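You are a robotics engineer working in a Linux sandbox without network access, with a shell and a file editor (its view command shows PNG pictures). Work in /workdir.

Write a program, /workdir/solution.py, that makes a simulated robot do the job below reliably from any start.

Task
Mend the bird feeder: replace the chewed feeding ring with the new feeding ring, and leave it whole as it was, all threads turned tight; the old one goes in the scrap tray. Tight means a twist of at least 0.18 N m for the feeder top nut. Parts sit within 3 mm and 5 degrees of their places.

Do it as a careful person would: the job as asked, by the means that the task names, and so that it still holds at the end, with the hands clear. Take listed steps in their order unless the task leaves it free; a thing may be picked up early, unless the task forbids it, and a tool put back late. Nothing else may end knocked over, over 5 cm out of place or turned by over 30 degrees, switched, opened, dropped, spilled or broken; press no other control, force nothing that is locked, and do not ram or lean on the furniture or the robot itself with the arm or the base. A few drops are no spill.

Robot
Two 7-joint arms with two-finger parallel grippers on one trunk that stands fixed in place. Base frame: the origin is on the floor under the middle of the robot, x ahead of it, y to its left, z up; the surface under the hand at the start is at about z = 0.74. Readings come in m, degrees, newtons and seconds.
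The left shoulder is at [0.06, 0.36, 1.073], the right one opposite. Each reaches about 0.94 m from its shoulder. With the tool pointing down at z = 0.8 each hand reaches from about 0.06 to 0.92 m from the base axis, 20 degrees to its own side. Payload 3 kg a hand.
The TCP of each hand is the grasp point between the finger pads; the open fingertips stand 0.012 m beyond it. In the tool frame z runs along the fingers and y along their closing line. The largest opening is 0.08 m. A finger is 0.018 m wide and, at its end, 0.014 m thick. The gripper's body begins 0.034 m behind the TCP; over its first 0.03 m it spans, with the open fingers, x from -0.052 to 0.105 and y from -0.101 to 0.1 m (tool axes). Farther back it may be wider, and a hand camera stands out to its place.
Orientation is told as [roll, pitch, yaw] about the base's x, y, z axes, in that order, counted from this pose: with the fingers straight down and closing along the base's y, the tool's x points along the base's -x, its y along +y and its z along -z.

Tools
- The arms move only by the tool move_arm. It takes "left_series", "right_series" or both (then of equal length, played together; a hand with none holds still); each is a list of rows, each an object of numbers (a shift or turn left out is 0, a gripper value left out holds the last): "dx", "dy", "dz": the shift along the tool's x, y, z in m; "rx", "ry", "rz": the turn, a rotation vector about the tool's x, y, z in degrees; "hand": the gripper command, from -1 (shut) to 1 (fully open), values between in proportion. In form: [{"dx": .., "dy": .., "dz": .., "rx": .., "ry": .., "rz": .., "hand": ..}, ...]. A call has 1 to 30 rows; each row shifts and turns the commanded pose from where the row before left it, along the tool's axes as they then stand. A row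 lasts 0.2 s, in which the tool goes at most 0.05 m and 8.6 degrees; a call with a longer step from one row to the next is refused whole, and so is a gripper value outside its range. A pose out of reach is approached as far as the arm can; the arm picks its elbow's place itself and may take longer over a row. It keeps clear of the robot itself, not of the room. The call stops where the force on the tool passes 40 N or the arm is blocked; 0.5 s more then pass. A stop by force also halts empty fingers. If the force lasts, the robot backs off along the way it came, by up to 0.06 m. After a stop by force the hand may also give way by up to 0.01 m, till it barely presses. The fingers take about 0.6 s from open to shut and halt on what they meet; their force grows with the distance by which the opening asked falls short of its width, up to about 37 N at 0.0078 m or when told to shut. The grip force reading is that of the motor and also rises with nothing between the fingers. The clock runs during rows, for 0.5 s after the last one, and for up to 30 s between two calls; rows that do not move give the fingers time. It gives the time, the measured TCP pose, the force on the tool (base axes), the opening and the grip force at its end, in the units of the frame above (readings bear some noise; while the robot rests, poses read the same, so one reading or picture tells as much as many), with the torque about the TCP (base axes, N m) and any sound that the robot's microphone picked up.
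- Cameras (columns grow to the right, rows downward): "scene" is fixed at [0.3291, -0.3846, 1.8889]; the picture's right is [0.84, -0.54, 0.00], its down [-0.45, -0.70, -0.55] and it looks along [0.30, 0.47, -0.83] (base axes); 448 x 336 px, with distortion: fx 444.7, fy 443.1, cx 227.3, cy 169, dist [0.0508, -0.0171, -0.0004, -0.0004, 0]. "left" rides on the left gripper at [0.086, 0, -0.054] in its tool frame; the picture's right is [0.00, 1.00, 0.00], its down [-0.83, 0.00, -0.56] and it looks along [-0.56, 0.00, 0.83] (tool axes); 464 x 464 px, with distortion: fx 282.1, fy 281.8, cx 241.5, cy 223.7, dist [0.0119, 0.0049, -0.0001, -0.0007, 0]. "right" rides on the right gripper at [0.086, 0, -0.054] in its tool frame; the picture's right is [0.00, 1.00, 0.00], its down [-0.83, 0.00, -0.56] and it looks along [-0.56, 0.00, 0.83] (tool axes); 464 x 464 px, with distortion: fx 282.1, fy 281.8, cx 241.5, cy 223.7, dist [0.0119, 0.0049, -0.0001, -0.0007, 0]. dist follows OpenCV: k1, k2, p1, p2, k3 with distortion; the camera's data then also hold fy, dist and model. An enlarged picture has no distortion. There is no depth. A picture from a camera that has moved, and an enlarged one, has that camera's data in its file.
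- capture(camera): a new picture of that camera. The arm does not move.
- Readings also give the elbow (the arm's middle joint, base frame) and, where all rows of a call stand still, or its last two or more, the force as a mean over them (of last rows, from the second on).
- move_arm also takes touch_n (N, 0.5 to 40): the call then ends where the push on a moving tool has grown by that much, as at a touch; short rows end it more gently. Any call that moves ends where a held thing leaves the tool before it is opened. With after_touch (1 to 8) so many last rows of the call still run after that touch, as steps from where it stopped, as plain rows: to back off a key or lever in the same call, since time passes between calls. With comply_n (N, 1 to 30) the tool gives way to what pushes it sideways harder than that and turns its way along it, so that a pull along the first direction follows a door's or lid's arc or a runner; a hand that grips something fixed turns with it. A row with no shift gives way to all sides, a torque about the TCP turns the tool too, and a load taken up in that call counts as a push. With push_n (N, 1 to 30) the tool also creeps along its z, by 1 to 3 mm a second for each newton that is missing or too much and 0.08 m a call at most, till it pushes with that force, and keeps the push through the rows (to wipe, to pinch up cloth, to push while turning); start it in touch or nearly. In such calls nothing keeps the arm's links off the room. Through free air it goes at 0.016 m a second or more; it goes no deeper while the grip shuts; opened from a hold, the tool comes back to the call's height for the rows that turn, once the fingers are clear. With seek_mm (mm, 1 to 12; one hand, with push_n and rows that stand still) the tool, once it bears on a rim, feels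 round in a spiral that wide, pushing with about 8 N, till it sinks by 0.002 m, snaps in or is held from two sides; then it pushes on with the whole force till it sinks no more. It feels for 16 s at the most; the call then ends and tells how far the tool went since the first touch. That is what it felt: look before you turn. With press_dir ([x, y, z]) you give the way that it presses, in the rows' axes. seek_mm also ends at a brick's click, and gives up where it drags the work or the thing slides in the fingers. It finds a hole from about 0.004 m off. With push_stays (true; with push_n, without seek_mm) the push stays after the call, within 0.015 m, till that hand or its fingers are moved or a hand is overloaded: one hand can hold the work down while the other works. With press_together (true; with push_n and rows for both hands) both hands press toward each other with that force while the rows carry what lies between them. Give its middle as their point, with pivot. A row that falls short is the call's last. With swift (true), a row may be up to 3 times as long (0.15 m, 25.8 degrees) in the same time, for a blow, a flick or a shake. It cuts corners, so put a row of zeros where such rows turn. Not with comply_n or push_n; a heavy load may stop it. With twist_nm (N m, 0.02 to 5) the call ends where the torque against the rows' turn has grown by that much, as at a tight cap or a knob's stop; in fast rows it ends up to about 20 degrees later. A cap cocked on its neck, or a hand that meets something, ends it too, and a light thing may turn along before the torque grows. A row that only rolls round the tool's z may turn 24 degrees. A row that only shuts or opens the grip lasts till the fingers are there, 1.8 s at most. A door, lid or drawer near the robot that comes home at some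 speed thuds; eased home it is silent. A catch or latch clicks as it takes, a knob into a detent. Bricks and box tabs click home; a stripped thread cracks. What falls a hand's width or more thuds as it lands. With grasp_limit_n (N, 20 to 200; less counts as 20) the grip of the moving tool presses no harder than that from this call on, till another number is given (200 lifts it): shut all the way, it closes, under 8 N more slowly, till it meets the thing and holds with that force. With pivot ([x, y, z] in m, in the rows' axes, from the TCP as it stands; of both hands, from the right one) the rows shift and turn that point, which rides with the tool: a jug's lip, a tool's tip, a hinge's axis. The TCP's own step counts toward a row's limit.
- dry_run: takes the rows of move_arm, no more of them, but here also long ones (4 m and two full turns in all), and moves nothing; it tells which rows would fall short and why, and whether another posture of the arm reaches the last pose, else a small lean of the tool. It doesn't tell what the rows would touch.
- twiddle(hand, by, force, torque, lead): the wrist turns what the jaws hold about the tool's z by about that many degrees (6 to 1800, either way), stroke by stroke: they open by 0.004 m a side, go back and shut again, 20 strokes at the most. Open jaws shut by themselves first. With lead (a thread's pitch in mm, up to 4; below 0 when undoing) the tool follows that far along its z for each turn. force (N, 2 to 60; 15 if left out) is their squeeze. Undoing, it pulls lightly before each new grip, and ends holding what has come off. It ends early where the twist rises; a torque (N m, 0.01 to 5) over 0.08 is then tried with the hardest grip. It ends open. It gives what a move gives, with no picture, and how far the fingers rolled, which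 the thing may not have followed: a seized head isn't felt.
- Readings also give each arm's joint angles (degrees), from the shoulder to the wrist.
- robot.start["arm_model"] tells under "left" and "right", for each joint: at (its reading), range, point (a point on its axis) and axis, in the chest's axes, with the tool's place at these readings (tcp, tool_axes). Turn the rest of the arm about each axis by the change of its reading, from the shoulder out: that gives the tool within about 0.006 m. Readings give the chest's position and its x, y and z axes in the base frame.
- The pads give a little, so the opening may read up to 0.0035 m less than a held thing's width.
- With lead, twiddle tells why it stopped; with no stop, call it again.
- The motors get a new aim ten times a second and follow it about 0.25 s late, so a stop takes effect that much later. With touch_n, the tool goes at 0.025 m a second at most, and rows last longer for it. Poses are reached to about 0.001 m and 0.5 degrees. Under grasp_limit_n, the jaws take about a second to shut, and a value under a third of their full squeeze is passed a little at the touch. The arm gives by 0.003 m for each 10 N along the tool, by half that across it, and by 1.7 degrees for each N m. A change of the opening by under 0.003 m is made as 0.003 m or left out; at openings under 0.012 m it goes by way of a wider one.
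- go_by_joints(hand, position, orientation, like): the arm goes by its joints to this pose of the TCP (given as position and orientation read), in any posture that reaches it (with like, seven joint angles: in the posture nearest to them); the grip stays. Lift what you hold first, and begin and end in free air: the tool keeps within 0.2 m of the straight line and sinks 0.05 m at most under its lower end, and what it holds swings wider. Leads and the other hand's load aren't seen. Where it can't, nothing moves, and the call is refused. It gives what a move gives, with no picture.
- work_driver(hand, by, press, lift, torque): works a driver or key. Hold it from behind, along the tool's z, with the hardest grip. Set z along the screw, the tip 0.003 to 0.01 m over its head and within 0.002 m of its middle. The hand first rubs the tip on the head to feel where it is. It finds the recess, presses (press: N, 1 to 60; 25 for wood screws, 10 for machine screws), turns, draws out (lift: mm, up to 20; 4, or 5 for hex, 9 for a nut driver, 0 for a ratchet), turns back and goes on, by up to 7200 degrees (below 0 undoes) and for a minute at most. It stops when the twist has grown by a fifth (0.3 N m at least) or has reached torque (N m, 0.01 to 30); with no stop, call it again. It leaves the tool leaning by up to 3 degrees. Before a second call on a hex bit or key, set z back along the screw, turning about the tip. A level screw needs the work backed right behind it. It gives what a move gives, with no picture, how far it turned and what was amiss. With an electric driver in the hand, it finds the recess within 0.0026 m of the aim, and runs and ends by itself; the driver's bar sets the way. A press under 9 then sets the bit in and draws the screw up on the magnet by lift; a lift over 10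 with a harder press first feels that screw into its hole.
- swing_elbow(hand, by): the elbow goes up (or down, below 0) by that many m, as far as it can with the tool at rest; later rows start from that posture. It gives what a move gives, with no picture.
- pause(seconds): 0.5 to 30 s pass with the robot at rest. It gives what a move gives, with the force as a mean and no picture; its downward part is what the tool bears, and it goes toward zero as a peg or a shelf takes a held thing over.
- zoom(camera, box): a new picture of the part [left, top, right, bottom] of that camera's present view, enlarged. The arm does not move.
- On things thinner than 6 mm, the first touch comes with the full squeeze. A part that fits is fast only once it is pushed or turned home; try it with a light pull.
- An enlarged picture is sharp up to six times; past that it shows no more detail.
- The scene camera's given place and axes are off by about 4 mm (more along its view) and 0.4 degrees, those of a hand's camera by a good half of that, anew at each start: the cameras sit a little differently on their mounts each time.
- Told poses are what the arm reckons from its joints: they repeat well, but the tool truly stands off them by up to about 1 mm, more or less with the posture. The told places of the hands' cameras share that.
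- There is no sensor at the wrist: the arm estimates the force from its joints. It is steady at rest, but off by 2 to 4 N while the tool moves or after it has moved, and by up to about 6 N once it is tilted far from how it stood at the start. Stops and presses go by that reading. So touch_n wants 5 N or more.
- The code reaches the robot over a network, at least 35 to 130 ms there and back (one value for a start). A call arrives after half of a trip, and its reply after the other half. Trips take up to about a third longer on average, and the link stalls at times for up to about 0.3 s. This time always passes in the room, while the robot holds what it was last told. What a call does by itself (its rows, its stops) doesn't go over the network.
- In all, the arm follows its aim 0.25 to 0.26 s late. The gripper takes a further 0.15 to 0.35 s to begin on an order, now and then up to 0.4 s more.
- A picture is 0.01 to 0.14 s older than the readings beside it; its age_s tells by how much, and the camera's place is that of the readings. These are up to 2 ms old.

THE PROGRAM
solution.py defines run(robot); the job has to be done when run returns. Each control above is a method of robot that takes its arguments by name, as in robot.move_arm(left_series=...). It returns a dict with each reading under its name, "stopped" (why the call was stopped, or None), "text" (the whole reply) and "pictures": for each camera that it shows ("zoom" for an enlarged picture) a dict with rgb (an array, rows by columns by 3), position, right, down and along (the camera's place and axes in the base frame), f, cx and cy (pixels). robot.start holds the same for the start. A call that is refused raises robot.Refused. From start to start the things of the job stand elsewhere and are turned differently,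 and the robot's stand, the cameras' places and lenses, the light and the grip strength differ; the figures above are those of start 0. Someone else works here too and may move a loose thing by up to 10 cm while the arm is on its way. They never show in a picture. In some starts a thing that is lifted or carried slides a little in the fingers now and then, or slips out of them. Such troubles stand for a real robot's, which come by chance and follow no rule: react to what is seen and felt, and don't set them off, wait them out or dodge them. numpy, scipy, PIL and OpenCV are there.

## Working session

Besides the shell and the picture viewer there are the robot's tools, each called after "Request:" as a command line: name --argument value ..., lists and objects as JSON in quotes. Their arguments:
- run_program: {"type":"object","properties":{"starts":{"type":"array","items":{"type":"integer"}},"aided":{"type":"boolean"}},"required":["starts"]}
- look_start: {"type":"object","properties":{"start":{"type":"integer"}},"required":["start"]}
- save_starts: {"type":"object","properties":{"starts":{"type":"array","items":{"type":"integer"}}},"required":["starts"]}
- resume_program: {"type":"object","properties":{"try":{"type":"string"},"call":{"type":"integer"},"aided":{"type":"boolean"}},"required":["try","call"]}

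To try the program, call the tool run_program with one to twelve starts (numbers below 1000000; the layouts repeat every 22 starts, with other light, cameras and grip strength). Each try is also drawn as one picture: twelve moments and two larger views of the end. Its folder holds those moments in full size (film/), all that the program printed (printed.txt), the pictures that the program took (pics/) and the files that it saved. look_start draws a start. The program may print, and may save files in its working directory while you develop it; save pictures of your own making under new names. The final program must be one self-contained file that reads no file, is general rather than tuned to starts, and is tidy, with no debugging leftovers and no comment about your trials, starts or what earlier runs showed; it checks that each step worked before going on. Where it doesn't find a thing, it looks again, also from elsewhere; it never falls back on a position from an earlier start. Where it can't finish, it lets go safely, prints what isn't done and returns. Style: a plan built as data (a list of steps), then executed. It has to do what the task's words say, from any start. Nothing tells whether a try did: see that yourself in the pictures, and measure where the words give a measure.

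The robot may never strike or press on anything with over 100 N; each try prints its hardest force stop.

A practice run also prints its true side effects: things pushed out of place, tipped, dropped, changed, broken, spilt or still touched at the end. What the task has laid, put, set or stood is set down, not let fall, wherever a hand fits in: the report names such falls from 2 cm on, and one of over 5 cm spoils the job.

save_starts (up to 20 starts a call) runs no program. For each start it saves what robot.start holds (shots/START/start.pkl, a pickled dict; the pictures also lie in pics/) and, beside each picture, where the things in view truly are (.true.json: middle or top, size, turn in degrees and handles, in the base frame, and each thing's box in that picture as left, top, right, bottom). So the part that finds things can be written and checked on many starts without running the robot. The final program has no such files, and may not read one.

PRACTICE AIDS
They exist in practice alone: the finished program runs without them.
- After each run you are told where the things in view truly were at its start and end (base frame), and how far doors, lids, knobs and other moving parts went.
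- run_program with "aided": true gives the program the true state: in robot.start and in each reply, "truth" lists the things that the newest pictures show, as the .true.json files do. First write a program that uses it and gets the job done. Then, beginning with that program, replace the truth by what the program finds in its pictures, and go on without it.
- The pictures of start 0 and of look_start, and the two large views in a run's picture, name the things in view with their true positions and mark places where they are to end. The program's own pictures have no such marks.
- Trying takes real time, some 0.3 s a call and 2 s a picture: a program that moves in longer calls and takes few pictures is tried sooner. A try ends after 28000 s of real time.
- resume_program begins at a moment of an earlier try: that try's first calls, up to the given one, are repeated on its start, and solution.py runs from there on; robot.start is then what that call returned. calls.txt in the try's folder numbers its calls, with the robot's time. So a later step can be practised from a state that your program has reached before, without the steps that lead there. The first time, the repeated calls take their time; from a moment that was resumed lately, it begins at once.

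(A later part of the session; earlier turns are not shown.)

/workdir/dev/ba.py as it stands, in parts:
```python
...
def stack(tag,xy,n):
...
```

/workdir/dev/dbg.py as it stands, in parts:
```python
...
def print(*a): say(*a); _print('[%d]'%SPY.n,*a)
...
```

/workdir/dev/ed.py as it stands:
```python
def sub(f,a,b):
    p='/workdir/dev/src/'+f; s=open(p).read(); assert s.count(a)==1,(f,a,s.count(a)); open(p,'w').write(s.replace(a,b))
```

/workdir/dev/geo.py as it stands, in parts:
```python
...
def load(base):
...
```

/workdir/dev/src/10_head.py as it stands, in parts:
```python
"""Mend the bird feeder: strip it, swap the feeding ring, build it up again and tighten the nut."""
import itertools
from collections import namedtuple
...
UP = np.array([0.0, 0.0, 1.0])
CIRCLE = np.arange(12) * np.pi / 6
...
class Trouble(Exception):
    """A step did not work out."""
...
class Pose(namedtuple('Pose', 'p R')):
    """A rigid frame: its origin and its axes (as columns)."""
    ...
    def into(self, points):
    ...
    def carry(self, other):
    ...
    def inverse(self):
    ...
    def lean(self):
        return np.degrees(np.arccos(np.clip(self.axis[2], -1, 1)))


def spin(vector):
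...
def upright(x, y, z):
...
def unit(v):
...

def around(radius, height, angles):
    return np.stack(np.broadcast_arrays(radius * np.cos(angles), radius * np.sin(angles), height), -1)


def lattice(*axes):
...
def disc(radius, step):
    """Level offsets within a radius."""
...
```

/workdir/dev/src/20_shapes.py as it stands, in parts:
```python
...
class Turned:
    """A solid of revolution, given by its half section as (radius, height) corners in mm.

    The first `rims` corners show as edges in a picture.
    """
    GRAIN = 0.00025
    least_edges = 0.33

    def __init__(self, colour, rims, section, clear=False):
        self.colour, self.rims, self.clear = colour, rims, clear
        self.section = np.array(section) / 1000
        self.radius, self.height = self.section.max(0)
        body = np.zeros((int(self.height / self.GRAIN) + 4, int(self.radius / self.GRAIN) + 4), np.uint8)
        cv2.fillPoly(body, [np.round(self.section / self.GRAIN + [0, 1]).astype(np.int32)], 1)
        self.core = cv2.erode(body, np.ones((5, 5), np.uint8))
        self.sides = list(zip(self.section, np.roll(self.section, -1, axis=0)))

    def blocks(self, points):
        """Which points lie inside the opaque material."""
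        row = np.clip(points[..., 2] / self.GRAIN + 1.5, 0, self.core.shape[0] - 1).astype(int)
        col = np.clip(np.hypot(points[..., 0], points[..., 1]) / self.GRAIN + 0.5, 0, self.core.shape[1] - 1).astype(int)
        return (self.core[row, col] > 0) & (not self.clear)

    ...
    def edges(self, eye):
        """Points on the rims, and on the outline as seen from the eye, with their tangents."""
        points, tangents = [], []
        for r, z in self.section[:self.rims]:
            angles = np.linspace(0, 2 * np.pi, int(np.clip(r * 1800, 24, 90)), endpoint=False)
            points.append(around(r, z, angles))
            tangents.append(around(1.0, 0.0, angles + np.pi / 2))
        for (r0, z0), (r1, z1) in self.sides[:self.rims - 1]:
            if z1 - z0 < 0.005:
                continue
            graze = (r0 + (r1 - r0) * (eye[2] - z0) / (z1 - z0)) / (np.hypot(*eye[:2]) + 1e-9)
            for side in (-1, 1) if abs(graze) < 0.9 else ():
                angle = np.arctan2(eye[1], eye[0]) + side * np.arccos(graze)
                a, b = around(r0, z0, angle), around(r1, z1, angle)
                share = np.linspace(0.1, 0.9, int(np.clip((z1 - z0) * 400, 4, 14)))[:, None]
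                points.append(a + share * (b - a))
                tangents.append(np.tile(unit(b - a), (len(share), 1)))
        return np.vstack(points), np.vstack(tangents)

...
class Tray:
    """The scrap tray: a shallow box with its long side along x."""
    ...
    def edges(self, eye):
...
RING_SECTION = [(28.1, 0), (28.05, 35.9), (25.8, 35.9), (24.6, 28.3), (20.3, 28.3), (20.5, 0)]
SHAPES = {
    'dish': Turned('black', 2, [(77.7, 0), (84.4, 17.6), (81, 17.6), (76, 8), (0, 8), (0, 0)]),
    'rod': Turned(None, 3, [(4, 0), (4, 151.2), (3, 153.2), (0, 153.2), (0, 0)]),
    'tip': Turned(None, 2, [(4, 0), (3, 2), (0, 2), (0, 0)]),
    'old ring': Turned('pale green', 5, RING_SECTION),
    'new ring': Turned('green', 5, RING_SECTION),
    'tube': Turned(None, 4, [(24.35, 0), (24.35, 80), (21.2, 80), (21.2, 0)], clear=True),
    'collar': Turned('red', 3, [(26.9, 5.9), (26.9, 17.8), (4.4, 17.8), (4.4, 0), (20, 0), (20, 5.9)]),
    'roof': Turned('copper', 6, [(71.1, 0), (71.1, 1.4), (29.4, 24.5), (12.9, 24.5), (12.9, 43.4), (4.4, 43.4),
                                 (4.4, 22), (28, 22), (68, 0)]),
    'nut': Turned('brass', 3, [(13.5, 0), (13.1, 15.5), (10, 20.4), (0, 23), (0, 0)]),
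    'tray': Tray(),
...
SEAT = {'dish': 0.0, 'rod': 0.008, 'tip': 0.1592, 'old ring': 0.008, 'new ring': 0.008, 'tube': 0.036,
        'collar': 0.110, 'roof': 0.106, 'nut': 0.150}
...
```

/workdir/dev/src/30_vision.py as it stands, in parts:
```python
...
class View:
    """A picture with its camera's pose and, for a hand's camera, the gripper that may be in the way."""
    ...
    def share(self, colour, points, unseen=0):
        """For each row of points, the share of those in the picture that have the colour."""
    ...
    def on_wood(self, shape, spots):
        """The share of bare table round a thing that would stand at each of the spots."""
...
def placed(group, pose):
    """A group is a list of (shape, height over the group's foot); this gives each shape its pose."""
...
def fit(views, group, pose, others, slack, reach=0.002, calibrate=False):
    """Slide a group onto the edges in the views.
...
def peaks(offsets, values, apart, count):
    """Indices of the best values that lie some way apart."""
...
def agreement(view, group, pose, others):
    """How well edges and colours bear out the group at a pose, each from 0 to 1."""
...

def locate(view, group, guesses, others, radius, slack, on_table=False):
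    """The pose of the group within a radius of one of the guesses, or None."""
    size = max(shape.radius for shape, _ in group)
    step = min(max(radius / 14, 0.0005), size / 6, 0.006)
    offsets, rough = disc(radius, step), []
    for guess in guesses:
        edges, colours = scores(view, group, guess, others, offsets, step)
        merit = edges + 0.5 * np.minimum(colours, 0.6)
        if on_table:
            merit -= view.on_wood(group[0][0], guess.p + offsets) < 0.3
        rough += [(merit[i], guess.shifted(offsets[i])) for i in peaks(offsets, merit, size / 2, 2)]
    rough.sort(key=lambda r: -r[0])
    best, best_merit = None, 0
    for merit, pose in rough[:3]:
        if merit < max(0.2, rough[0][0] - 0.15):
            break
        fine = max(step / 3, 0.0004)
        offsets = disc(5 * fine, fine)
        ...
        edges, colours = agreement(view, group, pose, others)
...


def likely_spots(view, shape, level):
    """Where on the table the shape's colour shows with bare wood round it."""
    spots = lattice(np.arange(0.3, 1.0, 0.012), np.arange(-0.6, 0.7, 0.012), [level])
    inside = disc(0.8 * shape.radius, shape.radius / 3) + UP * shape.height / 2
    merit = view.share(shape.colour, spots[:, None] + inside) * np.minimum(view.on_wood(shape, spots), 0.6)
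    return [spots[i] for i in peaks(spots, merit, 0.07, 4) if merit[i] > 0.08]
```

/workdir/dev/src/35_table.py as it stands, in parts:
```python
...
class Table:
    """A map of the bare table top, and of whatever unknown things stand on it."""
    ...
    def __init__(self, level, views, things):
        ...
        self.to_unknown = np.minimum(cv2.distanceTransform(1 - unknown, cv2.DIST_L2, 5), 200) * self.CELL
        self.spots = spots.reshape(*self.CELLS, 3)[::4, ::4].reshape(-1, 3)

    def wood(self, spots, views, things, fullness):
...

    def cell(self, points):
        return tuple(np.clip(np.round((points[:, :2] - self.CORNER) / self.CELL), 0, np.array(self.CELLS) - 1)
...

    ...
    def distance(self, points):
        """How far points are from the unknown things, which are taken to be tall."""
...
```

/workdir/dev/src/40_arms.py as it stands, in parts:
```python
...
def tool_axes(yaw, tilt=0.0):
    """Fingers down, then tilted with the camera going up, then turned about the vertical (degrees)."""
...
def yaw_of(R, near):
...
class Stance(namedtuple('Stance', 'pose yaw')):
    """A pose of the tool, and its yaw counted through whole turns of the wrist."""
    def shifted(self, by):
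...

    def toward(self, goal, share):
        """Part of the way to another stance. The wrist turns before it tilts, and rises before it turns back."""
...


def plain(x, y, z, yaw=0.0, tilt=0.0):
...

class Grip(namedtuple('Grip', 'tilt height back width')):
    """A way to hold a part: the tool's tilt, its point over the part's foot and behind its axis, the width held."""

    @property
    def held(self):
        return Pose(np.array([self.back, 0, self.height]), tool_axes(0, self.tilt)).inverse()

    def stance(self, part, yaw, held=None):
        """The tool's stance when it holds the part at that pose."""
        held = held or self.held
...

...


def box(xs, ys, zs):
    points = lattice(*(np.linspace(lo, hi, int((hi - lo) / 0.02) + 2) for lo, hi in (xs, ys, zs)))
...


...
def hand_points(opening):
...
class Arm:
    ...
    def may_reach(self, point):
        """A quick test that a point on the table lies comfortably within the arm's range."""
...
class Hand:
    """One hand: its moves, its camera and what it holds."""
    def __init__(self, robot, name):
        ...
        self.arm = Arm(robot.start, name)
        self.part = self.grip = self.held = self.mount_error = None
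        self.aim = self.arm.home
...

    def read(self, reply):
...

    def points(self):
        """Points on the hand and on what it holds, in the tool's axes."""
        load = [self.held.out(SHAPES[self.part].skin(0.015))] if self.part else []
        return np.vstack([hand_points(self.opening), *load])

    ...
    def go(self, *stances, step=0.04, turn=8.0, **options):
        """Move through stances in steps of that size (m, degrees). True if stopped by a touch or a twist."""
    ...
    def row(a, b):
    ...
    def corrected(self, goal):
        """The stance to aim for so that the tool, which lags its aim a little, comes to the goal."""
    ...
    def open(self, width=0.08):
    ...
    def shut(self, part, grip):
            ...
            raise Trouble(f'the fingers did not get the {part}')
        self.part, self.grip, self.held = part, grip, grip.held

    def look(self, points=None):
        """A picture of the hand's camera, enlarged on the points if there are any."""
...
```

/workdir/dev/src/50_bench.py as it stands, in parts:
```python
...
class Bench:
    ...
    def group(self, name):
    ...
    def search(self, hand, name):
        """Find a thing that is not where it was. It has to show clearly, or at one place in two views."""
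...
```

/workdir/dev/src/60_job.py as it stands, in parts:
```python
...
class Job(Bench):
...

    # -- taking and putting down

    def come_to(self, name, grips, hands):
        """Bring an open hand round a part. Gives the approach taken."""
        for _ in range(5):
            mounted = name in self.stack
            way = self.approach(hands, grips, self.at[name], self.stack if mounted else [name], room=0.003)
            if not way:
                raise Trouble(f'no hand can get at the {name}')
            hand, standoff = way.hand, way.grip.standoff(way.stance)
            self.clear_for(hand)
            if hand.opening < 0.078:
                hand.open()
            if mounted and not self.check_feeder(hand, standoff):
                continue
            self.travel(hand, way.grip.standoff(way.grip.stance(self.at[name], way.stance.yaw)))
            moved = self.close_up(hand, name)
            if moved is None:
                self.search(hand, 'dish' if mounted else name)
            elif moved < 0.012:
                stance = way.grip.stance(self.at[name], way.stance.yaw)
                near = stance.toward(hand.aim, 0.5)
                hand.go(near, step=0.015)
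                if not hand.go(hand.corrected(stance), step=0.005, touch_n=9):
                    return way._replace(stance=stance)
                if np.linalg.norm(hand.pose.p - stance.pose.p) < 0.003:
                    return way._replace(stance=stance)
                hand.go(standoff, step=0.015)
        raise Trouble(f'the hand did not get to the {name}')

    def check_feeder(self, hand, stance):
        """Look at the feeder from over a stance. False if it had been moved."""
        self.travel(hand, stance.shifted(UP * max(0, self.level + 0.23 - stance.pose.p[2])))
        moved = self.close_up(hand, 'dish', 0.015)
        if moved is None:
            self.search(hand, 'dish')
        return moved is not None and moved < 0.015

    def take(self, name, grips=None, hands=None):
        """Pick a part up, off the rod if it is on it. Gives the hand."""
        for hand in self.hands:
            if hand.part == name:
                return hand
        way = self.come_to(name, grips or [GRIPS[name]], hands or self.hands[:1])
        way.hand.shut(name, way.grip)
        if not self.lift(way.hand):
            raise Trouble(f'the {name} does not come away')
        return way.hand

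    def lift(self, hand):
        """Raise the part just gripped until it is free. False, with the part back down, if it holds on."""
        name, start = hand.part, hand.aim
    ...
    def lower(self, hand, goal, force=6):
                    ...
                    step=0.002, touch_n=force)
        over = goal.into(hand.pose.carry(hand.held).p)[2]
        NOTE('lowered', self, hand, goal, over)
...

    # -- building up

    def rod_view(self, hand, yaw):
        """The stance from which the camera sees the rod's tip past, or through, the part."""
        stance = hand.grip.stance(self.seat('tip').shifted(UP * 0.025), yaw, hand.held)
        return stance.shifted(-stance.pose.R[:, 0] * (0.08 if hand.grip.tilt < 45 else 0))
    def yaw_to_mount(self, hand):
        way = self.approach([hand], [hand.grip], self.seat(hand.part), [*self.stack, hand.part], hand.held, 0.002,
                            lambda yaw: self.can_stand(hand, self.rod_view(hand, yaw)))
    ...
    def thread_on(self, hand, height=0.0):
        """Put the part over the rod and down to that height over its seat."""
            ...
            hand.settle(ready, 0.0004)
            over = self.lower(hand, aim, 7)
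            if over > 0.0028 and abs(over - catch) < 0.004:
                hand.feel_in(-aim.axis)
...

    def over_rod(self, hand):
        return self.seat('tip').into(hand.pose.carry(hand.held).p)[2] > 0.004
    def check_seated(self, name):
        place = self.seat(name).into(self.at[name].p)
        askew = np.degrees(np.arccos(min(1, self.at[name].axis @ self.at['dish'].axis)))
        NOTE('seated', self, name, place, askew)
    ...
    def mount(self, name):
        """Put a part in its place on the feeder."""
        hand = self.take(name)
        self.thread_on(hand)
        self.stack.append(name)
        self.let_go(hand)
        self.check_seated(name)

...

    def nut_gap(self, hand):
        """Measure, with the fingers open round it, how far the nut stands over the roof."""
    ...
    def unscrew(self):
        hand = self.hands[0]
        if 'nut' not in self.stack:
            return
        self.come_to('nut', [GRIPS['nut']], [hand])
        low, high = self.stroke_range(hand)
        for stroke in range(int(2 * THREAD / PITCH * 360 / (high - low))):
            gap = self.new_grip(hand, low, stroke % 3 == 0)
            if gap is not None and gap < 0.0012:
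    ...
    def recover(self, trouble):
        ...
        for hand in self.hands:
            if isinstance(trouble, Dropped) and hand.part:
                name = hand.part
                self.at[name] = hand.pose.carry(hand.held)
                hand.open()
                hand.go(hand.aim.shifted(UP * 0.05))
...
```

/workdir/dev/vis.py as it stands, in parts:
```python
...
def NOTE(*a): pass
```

```bash
cd /workdir/dev; ls ../runs/017_start5/pics ../runs/016_start5/pics ../runs/008_start5/pics ../runs/008_start4/pics| grep -v json | tr '\n' ' '; cut -c1-220 ../runs/017_start5/printed.txt | head -30;  cut -c1-220 ../runs/016_start5/printed.txt | head -30
```

```text
../runs/008_start4/pics: 000_left.png 000_right.png 000_scene.png 001_zoom.png 004_left.png 005_zoom.png 009_left.png 010_zoom.png  ../runs/008_start5/pics: 000_left.png 000_right.png 000_scene.png 001_zoom.png 004_left.png 005_zoom.png 009_left.png 010_zoom.png  ../runs/016_start5/pics: 000_left.png 000_right.png 000_scene.png 004_left.png 007_left.png 010_left.png 013_left.png 018_left.png 020_left.png 023_left.png 025_left.png 027_left.png 029_left.png 032_left.png 034_left.png 036_left.png  ../runs/017_start5/pics: 000_left.png 000_right.png 000_scene.png 005_left.png 009_left.png 011_left.png 013_left.png 015_left.png 018_left.png 020_left.png 022_left.png 025_left.png look       ring [0.586, 0.361, 0.766] tilt 20 yaw -100.0 | dish [0.591, 0.268, 0.823] tilt 2 yaw -111.0 | dist 0.1092 ang 204 F [-1.6, 2.3, 1.1] T [-0.08, -0.26, 0.07] w 0.08 
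at         ring [0.586, 0.361, 0.766] tilt 20 yaw -100.0 | dish [0.591, 0.268, 0.823] tilt 2 yaw -111.0 | dist 0.1092 ang 204 F [-1.4, 2.4, 0.2] T [-0.22, -0.32, 0.06] w 0.08 
grip       ring [0.586, 0.361, 0.766] tilt 20 yaw -100.0 | dish [0.591, 0.268, 0.823] tilt 2 yaw -111.0 | dist 0.1092 ang 204 F [-4.0, 2.5, 1.0] T [-0.02, -0.53, -0.39] w 0.0566 
lift       ring [0.586, 0.361, 0.768] tilt 19 yaw -100.0 | dish [0.592, 0.267, 0.824] tilt 2 yaw -111.0 | dist 0.1096 ang 205 F [0.6, -0.2, -7.8] T [0.0, -0.46, -0.17] w 0.0566 
rad 1      ring [0.588, 0.362, 0.77] tilt 19 yaw -100.0 | dish [0.594, 0.268, 0.825] tilt 3 yaw -112.0 | dist 0.1091 ang 206 F [1.3, 1.9, -6.7] T [0.09, -1.22, 0.17] w 0.0581 
rad -1     ring [0.585, 0.358, 0.766] tilt 20 yaw -100.0 | dish [0.59, 0.265, 0.823] tilt 2 yaw -111.0 | dist 0.1092 ang 204 F [-4.6, 4.7, 5.6] T [0.03, 0.03, -0.79] w 0.0566 
rad 1      ring [0.588, 0.354, 0.766] tilt 20 yaw -103.0 | dish [0.588, 0.261, 0.823] tilt 2 yaw -114.0 | dist 0.1091 ang 204 F [1.8, 2.8, -0.1] T [0.02, -0.69, 0.13] w 0.0577 
rad -1     ring [0.586, 0.341, 0.77] tilt 20 yaw -102.0 | dish [0.589, 0.246, 0.825] tilt 3 yaw -112.0 | dist 0.1098 ang 204 F [-0.6, 4.2, -6.9] T [-0.08, -0.36, -0.13] w 0.0515 
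stopped in row 5 (left hand): the held thing left the tool; the commanded pose is now the measured one
rad 1      ring [0.588, 0.318, 0.767] tilt 21 yaw -102.0 | dish [0.591, 0.224, 0.823] tilt 2 yaw -112.0 | dist 0.1095 ang 204 F [-0.5, 1.1, 0.8] T [0.07, -0.41, -0.02] w 0.0 
    bird feeder dish [0.591, 0.268, 0.823] [0.166, 0.17, 0.161] yaw -111.0 tilt 2 [0.739, 0.907]
    new feeding ring [0.586, 0.361, 0.766] [0.055, 0.055, 0.036] yaw -100.0 tilt 20 [0.738, 0.795]
go [0.636 0.391 1.02 ] t=1.8 left [0.6358, 0.3916, 1.0204] [-0.1, 0.1, -0.1] F [-0.8, 1.0, 0.1] T [-0.07, -0.25, 0.04] w 0.08 0.0 q [-1.3, 8.0, -1.9, 116.2, 0.4, 56.0, -3.5] 
t 14.3
    bird feeder dish [0.591, 0.268, 0.823] [0.166, 0.17, 0.161] yaw -111.0 tilt 2 [0.739, 0.907]
    new feeding ring [0.586, 0.361, 0.766] [0.055, 0.055, 0.036] yaw -100.0 tilt 20 [0.738, 0.795]
t 27.0
    bird feeder dish [0.591, 0.268, 0.823] [0.166, 0.17, 0.161] yaw -111.0 tilt 2 [0.739, 0.907]
    new feeding ring [0.586, 0.361, 0.766] [0.055, 0.055, 0.036] yaw -100.0 tilt 20 [0.738, 0.795]
t 39.7
    bird feeder dish [0.591, 0.268, 0.823] [0.166, 0.17, 0.161] yaw -111.0 tilt 2 [0.739, 0.907]
    new feeding ring [0.586, 0.361, 0.766] [0.055, 0.055, 0.036] yaw -100.0 tilt 20 [0.738, 0.795]
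t 52.3
    bird feeder dish [0.591, 0.268, 0.823] [0.166, 0.17, 0.161] yaw -111.0 tilt 2 [0.739, 0.907]
    new feeding ring [0.586, 0.361, 0.766] [0.055, 0.055, 0.036] yaw -100.0 tilt 20 [0.738, 0.795]
go [0.5825 0.4257 0.9792] t=54.7 left [0.5829, 0.4259, 0.9788] [0.0, 10.0, 60.2] F [-1.6, 0.7, -0.3] T [-0.07, -0.44, 0.03] w 0.08 0.1 q [-2.6, 6.2, -6.8, 124.1, 10.1, 56.6, 44.6] 
go [0.5825 0.4257 0.8992] t=57.1 left [0.5829, 0.426, 0.9003] [-0.4, 65.1, 92.4] F [-0.8, 2.4, 2.2] T [0.38, -0.24, -0.21] w 0.08 0.0 q [-20.3, 28.1, -5.5, 115.3, 59.5, 84.1, 32.6] 
go [0.5831 0.4157 0.8292] t=58.0 left [0.5828, 0.4152, 0.8291] [0.9, 64.9, 93.9] F [-0.1, 2.3, 1.3] T [0.18, -0.41, -0.23] w 0.08 0.1 q [-19.8, 36.5, -4.2, 113.5, 61.8, 79.8, 28.0] 
    bird feeder dish [0.591, 0.268, 0.823] [0.166, 0.17, 0.161] yaw -111.0 tilt 2 [0.739, 0.907]
    new feeding ring [0.586, 0.361, 0.766] [0.055, 0.055, 0.036] yaw -100.0 tilt 20 [0.738, 0.795]
go [0.5857 0.3658 0.7792] t=61.7 left [0.5852, 0.3665, 0.7788] [-0.1, 64.9, 93.0] F [-1.4, 2.6, 1.1] T [0.05, -0.41, -0.15] w 0.08 0.1 q [-17.1, 41.6, -1.1, 113.9, 66.5, 73.7, 24.4] 
grip t=63.9 left [0.5849, 0.3663, 0.7796] [-1.2, 64.9, 91.8] F [-2.8, 2.9, 3.3] T [0.2, -0.57, -0.22] w 0.0566 28.9 q [-17.2, 41.5, -1.1, 114.0, 66.5, 73.7, 23.9] 
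    bird feeder dish [0.591, 0.268, 0.823] [0.166, 0.17, 0.161] yaw -111.0 tilt 2 [0.739, 0.907]
    new feeding ring [0.586, 0.361, 0.766] [0.055, 0.055, 0.036] yaw -100.0 tilt 20 [0.738, 0.795]
go [0.5847 0.3695 0.7852] t=65.1 left [0.5851, 0.3678, 0.7821] [-1.2, 65.0, 92.2] F [1.0, -1.0, -7.9] T [0.21, -0.69, -0.38] w 0.0566 28.6 q [-17.4, 41.1, -1.1, 114.3, 66.6, 73.9, 24.0] 
    bird feeder dish [0.592, 0.268, 0.824] [0.166, 0.17, 0.161] yaw -111.0 tilt 2 [0.738, 0.909]
    new feeding ring [0.586, 0.362, 0.767] [0.055, 0.055, 0.036] yaw -100.0 tilt 20 [0.739, 0.796]
go [0.5846 0.3728 0.7909] t=66.6 left [0.5853, 0.3711, 0.791] [-1.4, 65.2, 91.8] F [0.8, -1.2, -8.6] T [0.18, -0.74, 0.08] w 0.0566 28.8 q [-17.6, 40.1, -1.3, 114.5, 66.2, 74.6, 24.5] 
    bird feeder dish [0.592, 0.27, 0.826] [0.166, 0.17, 0.161] yaw -111.0 tilt 4 [0.737, 0.916]
    new feeding ring [0.586, 0.366, 0.774] [0.055, 0.055, 0.036] yaw -100.0 tilt 18 [0.747, 0.801]
```

View /workdir/runs/023_start5/pics/000_left.png

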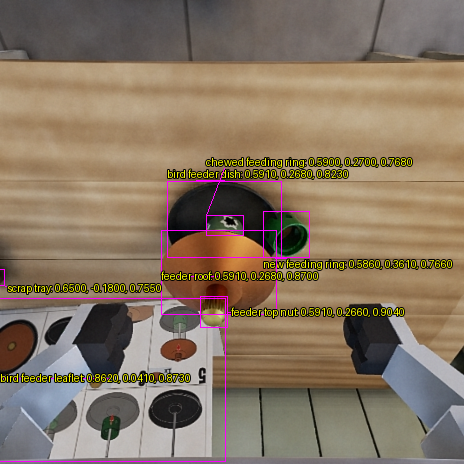

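```bash
cd /workdir/dev; python mont.py /tmp/a.png 3 1.0 ../runs/008_start5/pics/005_zoom.png ../runs/008_start5/pics/010_zoom.png ../runs/016_start5/pics/018_left.png ../runs/008_start4/pics/005_zoom.png ../runs/008_start4/pics/010_zoom.png ../runs/017_start5/pics/005_left.png; for n in 4 5 9 14; do python - <<E
import json,glob
T={}
for f in glob.glob('/workdir/shots/$n/pics/*.true.json'):
    j=json.load(open(f))
    for t in (j if isinstance(j,list) else j.get('things',j)): T[t['name']]=t
for k in T:
    if 'dish' in k or 'new' in k or 'leaf' in k or 'tray' in k: print($n,k,T[k]['centre'],T[k].get('tilt'),T[k]['yaw'],T[k].get('foot_top_z'))
E
done; tail -22 ../runs/016_start4/printed.txt | cut -c1-200
```

```text
4 bird feeder dish [0.62, 0.288, 0.821] 0 -168.0 [0.74, 0.901]
4 new feeding ring [0.645, 0.223, 0.77] 20 -121.0 [0.74, 0.801]
4 bird feeder leaflet [0.867, 0.076, 0.873] 0 -95.0 [0.74, 1.005]
4 scrap tray [0.65, -0.33, 0.755] 0 -90.0 [0.74, 0.77]
5 bird feeder dish [0.591, 0.268, 0.823] 2 -111.0 [0.739, 0.907]
5 new feeding ring [0.586, 0.361, 0.766] 20 -100.0 [0.738, 0.795]
5 scrap tray [0.65, -0.18, 0.755] 0 -90.0 [0.74, 0.77]
5 bird feeder leaflet [0.862, 0.041, 0.873] 0 -85.0 [0.74, 1.005]
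9 bird feeder dish [0.707, 0.188, 0.822] 1 -71.0 [0.74, 0.905]
9 new feeding ring [0.687, 0.278, 0.766] 19 -94.0 [0.737, 0.795]
9 scrap tray [0.75, -0.13, 0.755] 0 -90.0 [0.74, 0.77]
14 bird feeder dish [0.644, 0.381, 0.822] 1 -80.0 [0.74, 0.905]
14 new feeding ring [0.637, 0.473, 0.766] 19 -71.0 [0.739, 0.792]
14 scrap tray [0.65, -0.08, 0.755] 0 -90.0 [0.74, 0.77]
go [0.6467 0.2175 0.7842] t=64.0 right [0.6478, 0.2186, 0.7842] [0.2, 65.0, -84.6] F [-1.1, 3.0, -0.1] T [-0.08, -0.1, 0.12] w 0.08 0.0 q [20.8, 73.1, 29.4, 63.4, 62.1, 36.6, 59.3] 
grip t=65.8 right [0.6486, 0.2168, 0.7848] [-1.5, 65.1, -86.1] F [0.9, 4.3, 0.3] T [-0.13, 0.27, 1.41] w 0.0559 35.1 q [20.6, 73.0, 29.2, 63.3, 61.9, 37.3, 60.1] 
    bird feeder dish [0.618, 0.296, 0.821] [0.166, 0.17, 0.161] yaw -166.0 tilt 0 [0.74, 0.902]
    new feeding ring [0.646, 0.23, 0.772] [0.055, 0.055, 0.036] yaw -116.0 tilt 21 [0.741, 0.803]
go [0.6498 0.2138 0.7904] t=67.2 right [0.6487, 0.2156, 0.7888] [-1.2, 65.0, -85.9] F [-3.4, 3.3, 0.7] T [0.01, 0.21, 1.15] w 0.0555 32.3 q [20.3, 72.3, 29.3, 64.2, 62.0, 37.0, 60.0] 
    bird feeder dish [0.618, 0.296, 0.821] [0.166, 0.17, 0.161] yaw -167.0 tilt 0 [0.74, 0.902]
    new feeding ring [0.646, 0.23, 0.772] [0.055, 0.055, 0.036] yaw -116.0 tilt 21 [0.741, 0.803]
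go [0.6509 0.2107 0.7961] t=68.9 right [0.6518, 0.2104, 0.797] [-0.2, 65.0, -85.1] F [-1.5, 2.6, -5.8] T [0.04, 0.0, 0.7] w 0.0551 32.4 q [19.5, 70.9, 29.5, 65.7, 62.3, 36.9, 59.5] 
    bird feeder dish [0.622, 0.292, 0.821] [0.166, 0.17, 0.161] yaw -167.0 tilt 0 [0.74, 0.902]
    new feeding ring [0.649, 0.225, 0.773] [0.055, 0.055, 0.036] yaw -116.0 tilt 21 [0.742, 0.804]
go [0.6521 0.2077 0.8017] t=71.0 right [0.6506, 0.2082, 0.8027] [0.4, 65.1, -84.5] F [1.6, 3.5, 1.5] T [-0.25, -0.25, 0.24] w 0.002 34.7 q [18.9, 69.8, 29.8, 67.2, 62.5, 36.8, 58.9] STOP:stopped in ro
    bird feeder dish [0.634, 0.292, 0.821] [0.166, 0.17, 0.161] yaw -158.0 tilt 0 [0.74, 0.902]
    new feeding ring [0.671, 0.229, 0.774] [0.055, 0.055, 0.036] yaw -107.0 tilt 22 [0.743, 0.805]
go [0.6532 0.2046 0.8074] t=72.5 right [0.6517, 0.2062, 0.8031] [-0.7, 64.7, -85.1] F [-0.7, 3.3, 0.7] T [-0.14, -0.22, 0.15] w 0.0 25.5 q [19.0, 69.6, 29.2, 66.9, 61.9, 37.5, 60.1] STOP:stopped in ro
    bird feeder dish [0.63, 0.329, 0.821] [0.166, 0.17, 0.161] yaw -158.0 tilt 0 [0.74, 0.901]
    new feeding ring [0.672, 0.255, 0.773] [0.055, 0.055, 0.036] yaw -76.0 tilt 23 [0.741, 0.805]
go [0.6544 0.2016 0.813 ] t=74.0 right [0.6529, 0.2024, 0.8132] [-0.7, 64.7, -85.1] F [0.0, 3.4, 0.6] T [-0.14, -0.18, 0.13] w 0.0 25.4 q [18.3, 68.1, 29.2, 68.4, 61.9, 37.8, 60.3] 
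    bird feeder dish [0.63, 0.329, 0.821] [0.166, 0.17, 0.161] yaw -158.0 tilt 0 [0.74, 0.901]
    new feeding ring [0.672, 0.255, 0.773] [0.055, 0.055, 0.036] yaw -76.0 tilt 23 [0.741, 0.805]
go [0.6741 0.1495 0.8177] t=75.5 right [0.6742, 0.1503, 0.817] [-0.6, 64.8, -85.0] F [-2.7, 3.9, 1.2] T [-0.17, -0.28, 0.14] w 0.0 25.4 q [12.9, 65.1, 28.7, 73.0, 61.8, 41.0, 58.1] 
    bird feeder dish [0.63, 0.329, 0.821] [0.166, 0.17, 0.161] yaw -158.0 tilt 0 [0.74, 0.901]
    new feeding ring [0.672, 0.255, 0.773] [0.055, 0.055, 0.036] yaw -76.0 tilt 24 [0.741, 0.805]
```

View /tmp/a.png

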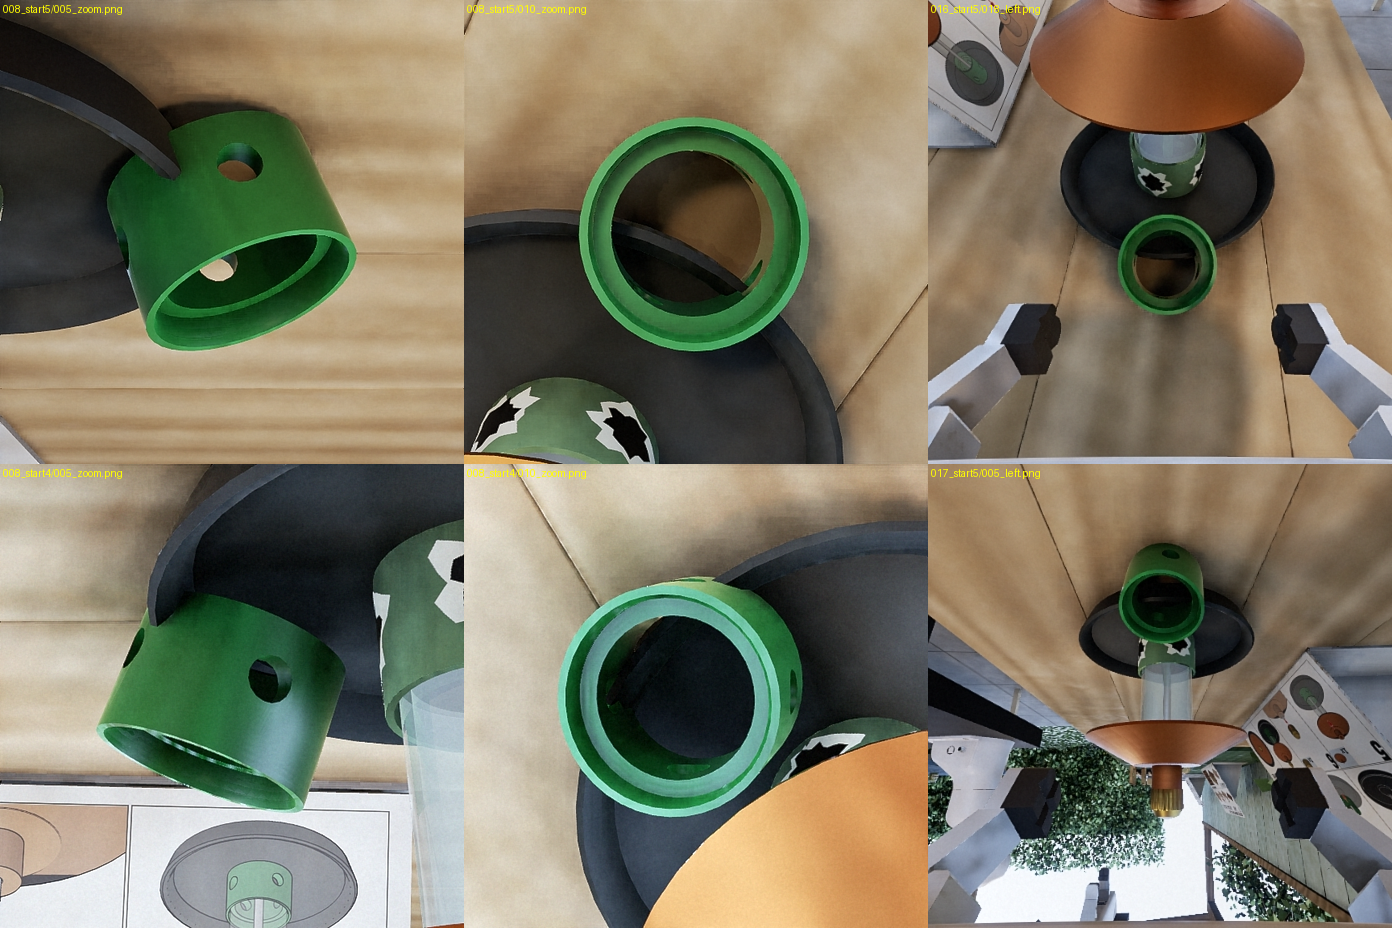

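```bash
cd /workdir/dev; python - <<'E'
import glob,re,numpy as np
for f in sorted(glob.glob('/workdir/runs/02[12]*/log.txt')+glob.glob('/workdir/runs/019*/log.txt')):
    out=[]
    for l in open(f):
        m=re.search(r'^\[(\d+).*held (.*?) off \[(.*?)\] tilt ([\d.]+)',l)
        if m:
            v=np.array(m.group(3).split(),float)
            if np.abs(v).max()>2.5 or float(m.group(4))>2.5: out.append(f'{m.group(1)} {m.group(2)} {v} {m.group(4)}')
    print(f.split('/')[3],out[:6])
E
```

```text
021_start0 []
021_start1 []
021_start10 ['170 old ring [ 4.3 -2.  -4.6] 0.5', '298 old ring [ 4.9 -1.5 -4.9] 0.6', '301 old ring [ 4.3 -2.  -4.2] 0.7', '304 old ring [ 4.5 -2.  -4. ] 0.8', '307 old ring [ 4.4 -1.9 -4.1] 0.7', '310 old ring [ 4.3 -1.9 -4.2] 0.8']
021_start11 []
021_start12 []
021_start2 ['181 old ring [ 0.2  2.6 -0.1] 0.2']
021_start7 []
021_start8 []
022_start10 []
022_start12 []
022_start13 []
022_start15 []
022_start16 []
022_start17 []
022_start18 []
022_start19 []
022_start20 []
022_start21 []
```

```bash
cd /workdir/dev; cp -r src src_v1; python - <<'E'
from ed import sub
f='20_shapes.py'
sub(f,'''    The first `rims` corners show as edges in a picture.
    """''','''    The first `rims` corners show as edges in a picture. It may come to rest at any of its `leans`.
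    """''')
sub(f,'''    def __init__(self, colour, rims, section, clear=False):
        self.colour, self.rims, self.clear = colour, rims, clear''','''    def __init__(self, colour, rims, section, leans=(0,), clear=False):
        self.colour, self.rims, self.leans, self.clear = colour, rims, leans, clear''')
sub(f,'''    def blocks(self, points):
        """Which points lie inside the opaque''','''    def resting(self, lean, yaw=0.0):
        """Its pose when it leans that much on a level top, with its middle over the origin."""
        R = spin(UP * np.radians(yaw)) @ spin([0, np.radians(lean), 0])
        depth = np.max(self.section @ [np.hypot(*R[:2, 2]), -R[2, 2]])
        return Pose(UP * depth - R[:, 2] * [1, 1, 0] * self.height / 2, R)

    def rests(self):
        return [self.resting(lean, yaw) for lean in self.leans for yaw in range(0, 360, 20 if lean % 180 else 360)]

    def blocks(self, points):
        """Which points lie inside the opaque''')
sub(f,'''    def blocks(self, points):
        return np.zeros(''','''    def rests(self):
        return [Pose(np.zeros(3), spin(UP * np.radians(yaw))) for yaw in range(0, 180, 15)]

    def blocks(self, points):
        return np.zeros(''')
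sub(f,"Turned('pale green', 5, RING_SECTION)","Turned('pale green', 5, RING_SECTION, (0, 22, 90, 180))")
sub(f,"Turned('green', 5, RING_SECTION)","Turned('green', 5, RING_SECTION, (0, 22, 90, 180))")
sub(f,"(21.2, 0)], clear=True)","(21.2, 0)], (0, 90), clear=True)")
sub(f,"(20, 0), (20, 5.9)])","(20, 0), (20, 5.9)], (0, 90, 180))")
sub(f,"(28, 22), (68, 0)])","(28, 22), (68, 0)], (0, 144))")
sub(f,"(0, 23), (0, 0)])","(0, 23), (0, 0)], (0, 90, 180))")

f='30_vision.py'
sub(f,"def locate(view, group, guesses, others, radius, slack, on_table=False):","def locate(view, group, guesses, others, radius, slack):")
sub(f,'''        if on_table:
            merit -= view.on_wood(group[0][0], guess.p + offsets) < 0.3
''','')
sub(f,'''def likely_spots(view, shape, level):
    """Where on the table the shape's colour shows with bare wood round it."""
    spots = lattice(np.arange(0.3, 1.0, 0.012), np.arange(-0.6, 0.7, 0.012), [level])
    inside = disc(0.8 * shape.radius, shape.radius / 3) + UP * shape.height / 2
    merit = view.share(shape.colour, spots[:, None] + inside) * np.minimum(view.on_wood(shape, spots), 0.6)
    return [spots[i] for i in peaks(spots, merit, 0.07, 4) if merit[i] > 0.08]''','''def likely_spots(view, shape, spots):
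    """At which of the spots the shape's colour shows, best with bare wood round it."""
    inside = disc(0.8 * shape.radius, shape.radius / 3) + UP * shape.height / 2
    merit = view.share(shape.colour, spots[:, None] + inside) ** 0.5 * view.on_wood(shape, spots)
    return [spots[i] for i in peaks(spots, merit, 0.07, 4) if merit[i] > 0.15]''')

f='35_table.py'
sub(f,'''        self.spots = spots.reshape(*self.CELLS, 3)[::4, ::4].reshape(-1, 3)
''','''        self.top = top
''')
sub(f,'''    def cell(self, points):''','''    def spots(self, every):
        """Points on the table top, in every so many cells."""
        cells = np.argwhere(self.top[::every, ::every]) * every
        return np.column_stack([cells * self.CELL + self.CORNER, np.full(len(cells), self.level)])

    def cell(self, points):''')

f='40_arms.py'
s=open('src/'+f).read()
a=s.index("class Grip("); b=s.index("def box(")
s=s[:a]+'''class Grip(namedtuple('Grip', 'tilt held width')):
    """A way to hold a part: the tool's tilt, the part's pose in the tool's axes, and the width held."""

    @staticmethod
    def standing(tilt, height, back, width):
        """With the tool's point that high over an upright part's foot, and that far behind its axis."""
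        return Grip(tilt, Pose(np.array([back, 0, height]), tool_axes(0, tilt)).inverse(), width)

    def misfit(self, part, yaw):
        """The turn (a rotation vector) that the tool at that yaw needs to match the lean of the part."""
        axis = tool_axes(yaw, self.tilt) @ self.held.axis
        return unit(np.cross(axis, part.axis) + 1e-9) * angle(axis, part.axis)

    def stance(self, part, yaw):
        """The tool's stance when it holds the part at that pose."""
        R = spin(np.radians(self.misfit(part, yaw))) @ tool_axes(yaw, self.tilt)
        return Stance(Pose(part.p - R @ self.held.p, R), yaw_of(R, yaw))

    def like(self, other):
        return angle(self.held.axis, other.held.axis) < 12 and np.linalg.norm(self.held.p - other.held.p) < 0.008


'''+s[b:]
open('src/'+f,'w').write(s)
sub(f,'''    def toward(self, goal, share):''','''    @property
    def standoff(self):
        """From where the open hand looks at a part and comes in to this stance."""
        return self.shifted(UP * 0.06 - self.pose.axis * [0.035, 0.035, 0])

    def toward(self, goal, share):''')
sub(f,"self.part = self.grip = self.held = self.mount_error = None","self.part = self.grip = self.mount_error = None")
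sub(f,'''    def points(self):''','''    @property
    def load(self):
        """The pose of the part that the hand holds."""
        return self.pose.carry(self.grip.held)

    def points(self):''')
sub(f,"[self.held.out(SHAPES","[self.grip.held.out(SHAPES")
sub(f,"self.part, self.grip, self.held = part, grip, grip.held","self.part, self.grip = part, grip")
f='10_head.py'
sub(f,"return np.degrees(np.arccos(np.clip(self.axis[2], -1, 1)))","return angle(self.axis, UP)")
sub(f,'''def around(''','''def angle(a, b):
    """Between two unit vectors, in degrees."""
    return np.degrees(np.arccos(np.clip(a @ b, -1, 1)))


def around(''')
sub('20_shapes.py','''                angle = np.arctan2(eye[1], eye[0]) + side * np.arccos(graze)
                a, b = around(r0, z0, angle), around(r1, z1, angle)''','''                bearing = np.arctan2(eye[1], eye[0]) + side * np.arccos(graze)
                a, b = around(r0, z0, bearing), around(r1, z1, bearing)''')
E
cat > src/45_grips.py <<'E'
# ---------------------------------------------------------------- grips

# The rod stands too tall for a hand over the rings and the tube, so these are held from the side.
GRIPS = {
    'nut': Grip.standing(0, 0.014, 0, 0.0255),
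    'roof': Grip.standing(0, 0.0365, 0, 0.0245),
    'collar': Grip.standing(0, 0.0195, 0, 0.0525),
    'tube': Grip.standing(65, 0.063, 0.0035, 0.047),
    'old ring': Grip.standing(65, 0.036, 0.0035, 0.0555),
    'new ring': Grip.standing(65, 0.036, 0.0035, 0.0555),
}
RING_FROM_ABOVE = Grip.standing(0, 0.026, 0, 0.0555)
# Where along its axis a loose part is taken when its usual grip cannot be had.
WAIST = {'nut': 0.012, 'roof': 0.0365, 'collar': 0.014, 'tube': 0.055, 'old ring': 0.028, 'new ring': 0.028}


def landing(name, grip):
    """How to put down a part held like that so that it stands, or else comes nearest to standing.

    Gives (the degrees by which it falls short of that, a grip whose part is the spot on the table).
    """
    shape, hand, options = SHAPES[name], hand_points(grip.width + 0.014), []
    skin = grip.held.out(shape.edges(UP)[0])
    for tilt in range(-25, 66):
        R = tool_axes(0, tilt)
        lean, foot, lowest = angle(R @ grip.held.axis, UP), np.min(skin @ R[2]), np.min(hand @ R[2])
        rest = 0 if lean < 25 else 90 if abs(lean - 90) < 10 else 180
        spot = R @ grip.held.out(UP * shape.height / 2) * [1, 1, 0] + UP * min(foot, lowest)
        cost = rest + abs(lean - rest) + 4000 * max(0, foot - lowest)
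        options.append((cost, Grip(tilt, Pose(-spot, R).inverse(), grip.width)))
    return min(options, key=lambda option: option[0])


def any_grips(name):
    """Grips across a loose part, however it lies, with those first after which it can be stood up."""
    shape, width, grips = SHAPES[name], GRIPS[name].width, []
    for lean, tilt in itertools.product((0, -90, 90, 180), (0, -25, 25, 48, 65)):
        part = shape.resting(lean)
        waist = part.out(UP * WAIST[name])
        for rise in np.arange(0, 0.005 if lean % 180 else shape.height - waist[2] + 0.003, 0.001):
            tool = Pose(waist + UP * rise, tool_axes(0, tilt))
            hand = tool.out(hand_points(width + 0.01))
            if hand[:, 2].min() > 0.002 and shape.distance(part.into(hand)).min() > 0:
                grips.append(Grip(tilt, tool.inverse().carry(part), width))
                break
    return sorted(grips, key=lambda grip: round(landing(name, grip)[0] / 20))


E
cat > src/50_bench.py <<'E'
# ---------------------------------------------------------------- the bench: what is where

LOOKOUTS = [(0.42, 0.42), (0.62, 0.40), (0.60, 0.14), (0.42, 0.16)]
REST = (0.36, 0.46)
# From where a thing is seen all round: yaws to choose from, tilt, height over the thing's foot.
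SIDES = [((-100, -130, -70), 0, 0.155), ((-10, -35, 15), 0, 0.115), ((75, 50, 95), 0, 0.115), ((110, 90, 70), 50, 0.145)]
# How far a guess may be off, as `fit` takes it.
STANDING, FALLEN = (0.01, 0.003, 1.5, 10), (0.01, 0.005, 8, 8)
CLOSE_UP, IN_HAND = (0.003, 0.002, 1.0, 3), (0.003, 0.003, 2.5, 1)

Approach = namedtuple('Approach', 'merit hand grip stance')


class Bench:
    """Finds the things, keeps track of them, and plans where hands and parts have room."""

    def __init__(self, robot):
        self.robot = robot
        self.hands = [Hand(robot, 'left'), Hand(robot, 'right')]
        self.level, self.table = 0.74, None
        self.stack = ['dish', 'rod', 'old ring', 'tube', 'collar', 'roof', 'nut']
        self.at = {}

    # -- what is known

    def things(self, without=()):
        poses = {**self.at, **{hand.part: hand.load for hand in self.hands if hand.part}}
        return [(SHAPES[name], pose) for name, pose in poses.items() if name not in without]

    def seat(self, name):
        dish = self.at['dish']
        return Pose(dish.out(UP * SEAT[name]), dish.R)

    def middle(self, name, pose=None):
        return (pose or self.at[name]).out(UP * SHAPES[name].height / 2)

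    def members(self, name):
        return list(self.stack) if name == 'dish' else [name]

    def group(self, name):
        if name != 'dish':
            return [(SHAPES[name], 0.0)]
        shown = [n for n in self.stack if n in ('dish', 'rod') or n in self.stack[-2:]]
        return [(SHAPES[n], self.at['dish'].into(self.at[n].p)[2] if n in self.at else SEAT[n]) for n in shown]

    def note(self, name, pose):
        """Record where a thing was seen; the dish takes its stack along. Gives how far it is from the record."""
        if pose.lean < 0.8:
            pose = Pose(pose.p, spin(UP * np.arctan2(pose.R[1, 0], pose.R[0, 0])))
        old = self.at.get(name)
        if name == 'dish':
            for n in self.stack[1:]:
                self.at[n] = pose.carry(old.inverse().carry(self.at[n]) if old else upright(0, 0, SEAT[n]))
        self.at[name] = pose
        return np.linalg.norm(pose.p - old.p) if old else np.inf

    # -- looking

    def lookout(self, hand, x, y):
        self.travel(hand, plain(x, y * hand.side, self.level + 0.32))
        return hand.look()

    def scene(self):
        return View(self.robot.capture(camera='scene')['pictures']['scene'])

    def guesses(self, name, points):
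        """The poses that a thing may have when it rests on the table under one of the points, or is on the rod."""
        poses = [rest.shifted([x, y, self.level]) for x, y, _ in points for rest in SHAPES[name].rests()]
        return poses + [self.seat(name)] * (name in GRIPS and name in self.at)

    def spot_in(self, view, name):
        """Look for a thing anywhere on the table. Gives (how clearly it shows, its pose), or None."""
        shape, group, others = SHAPES[name], self.group(name), self.things(self.members(name))
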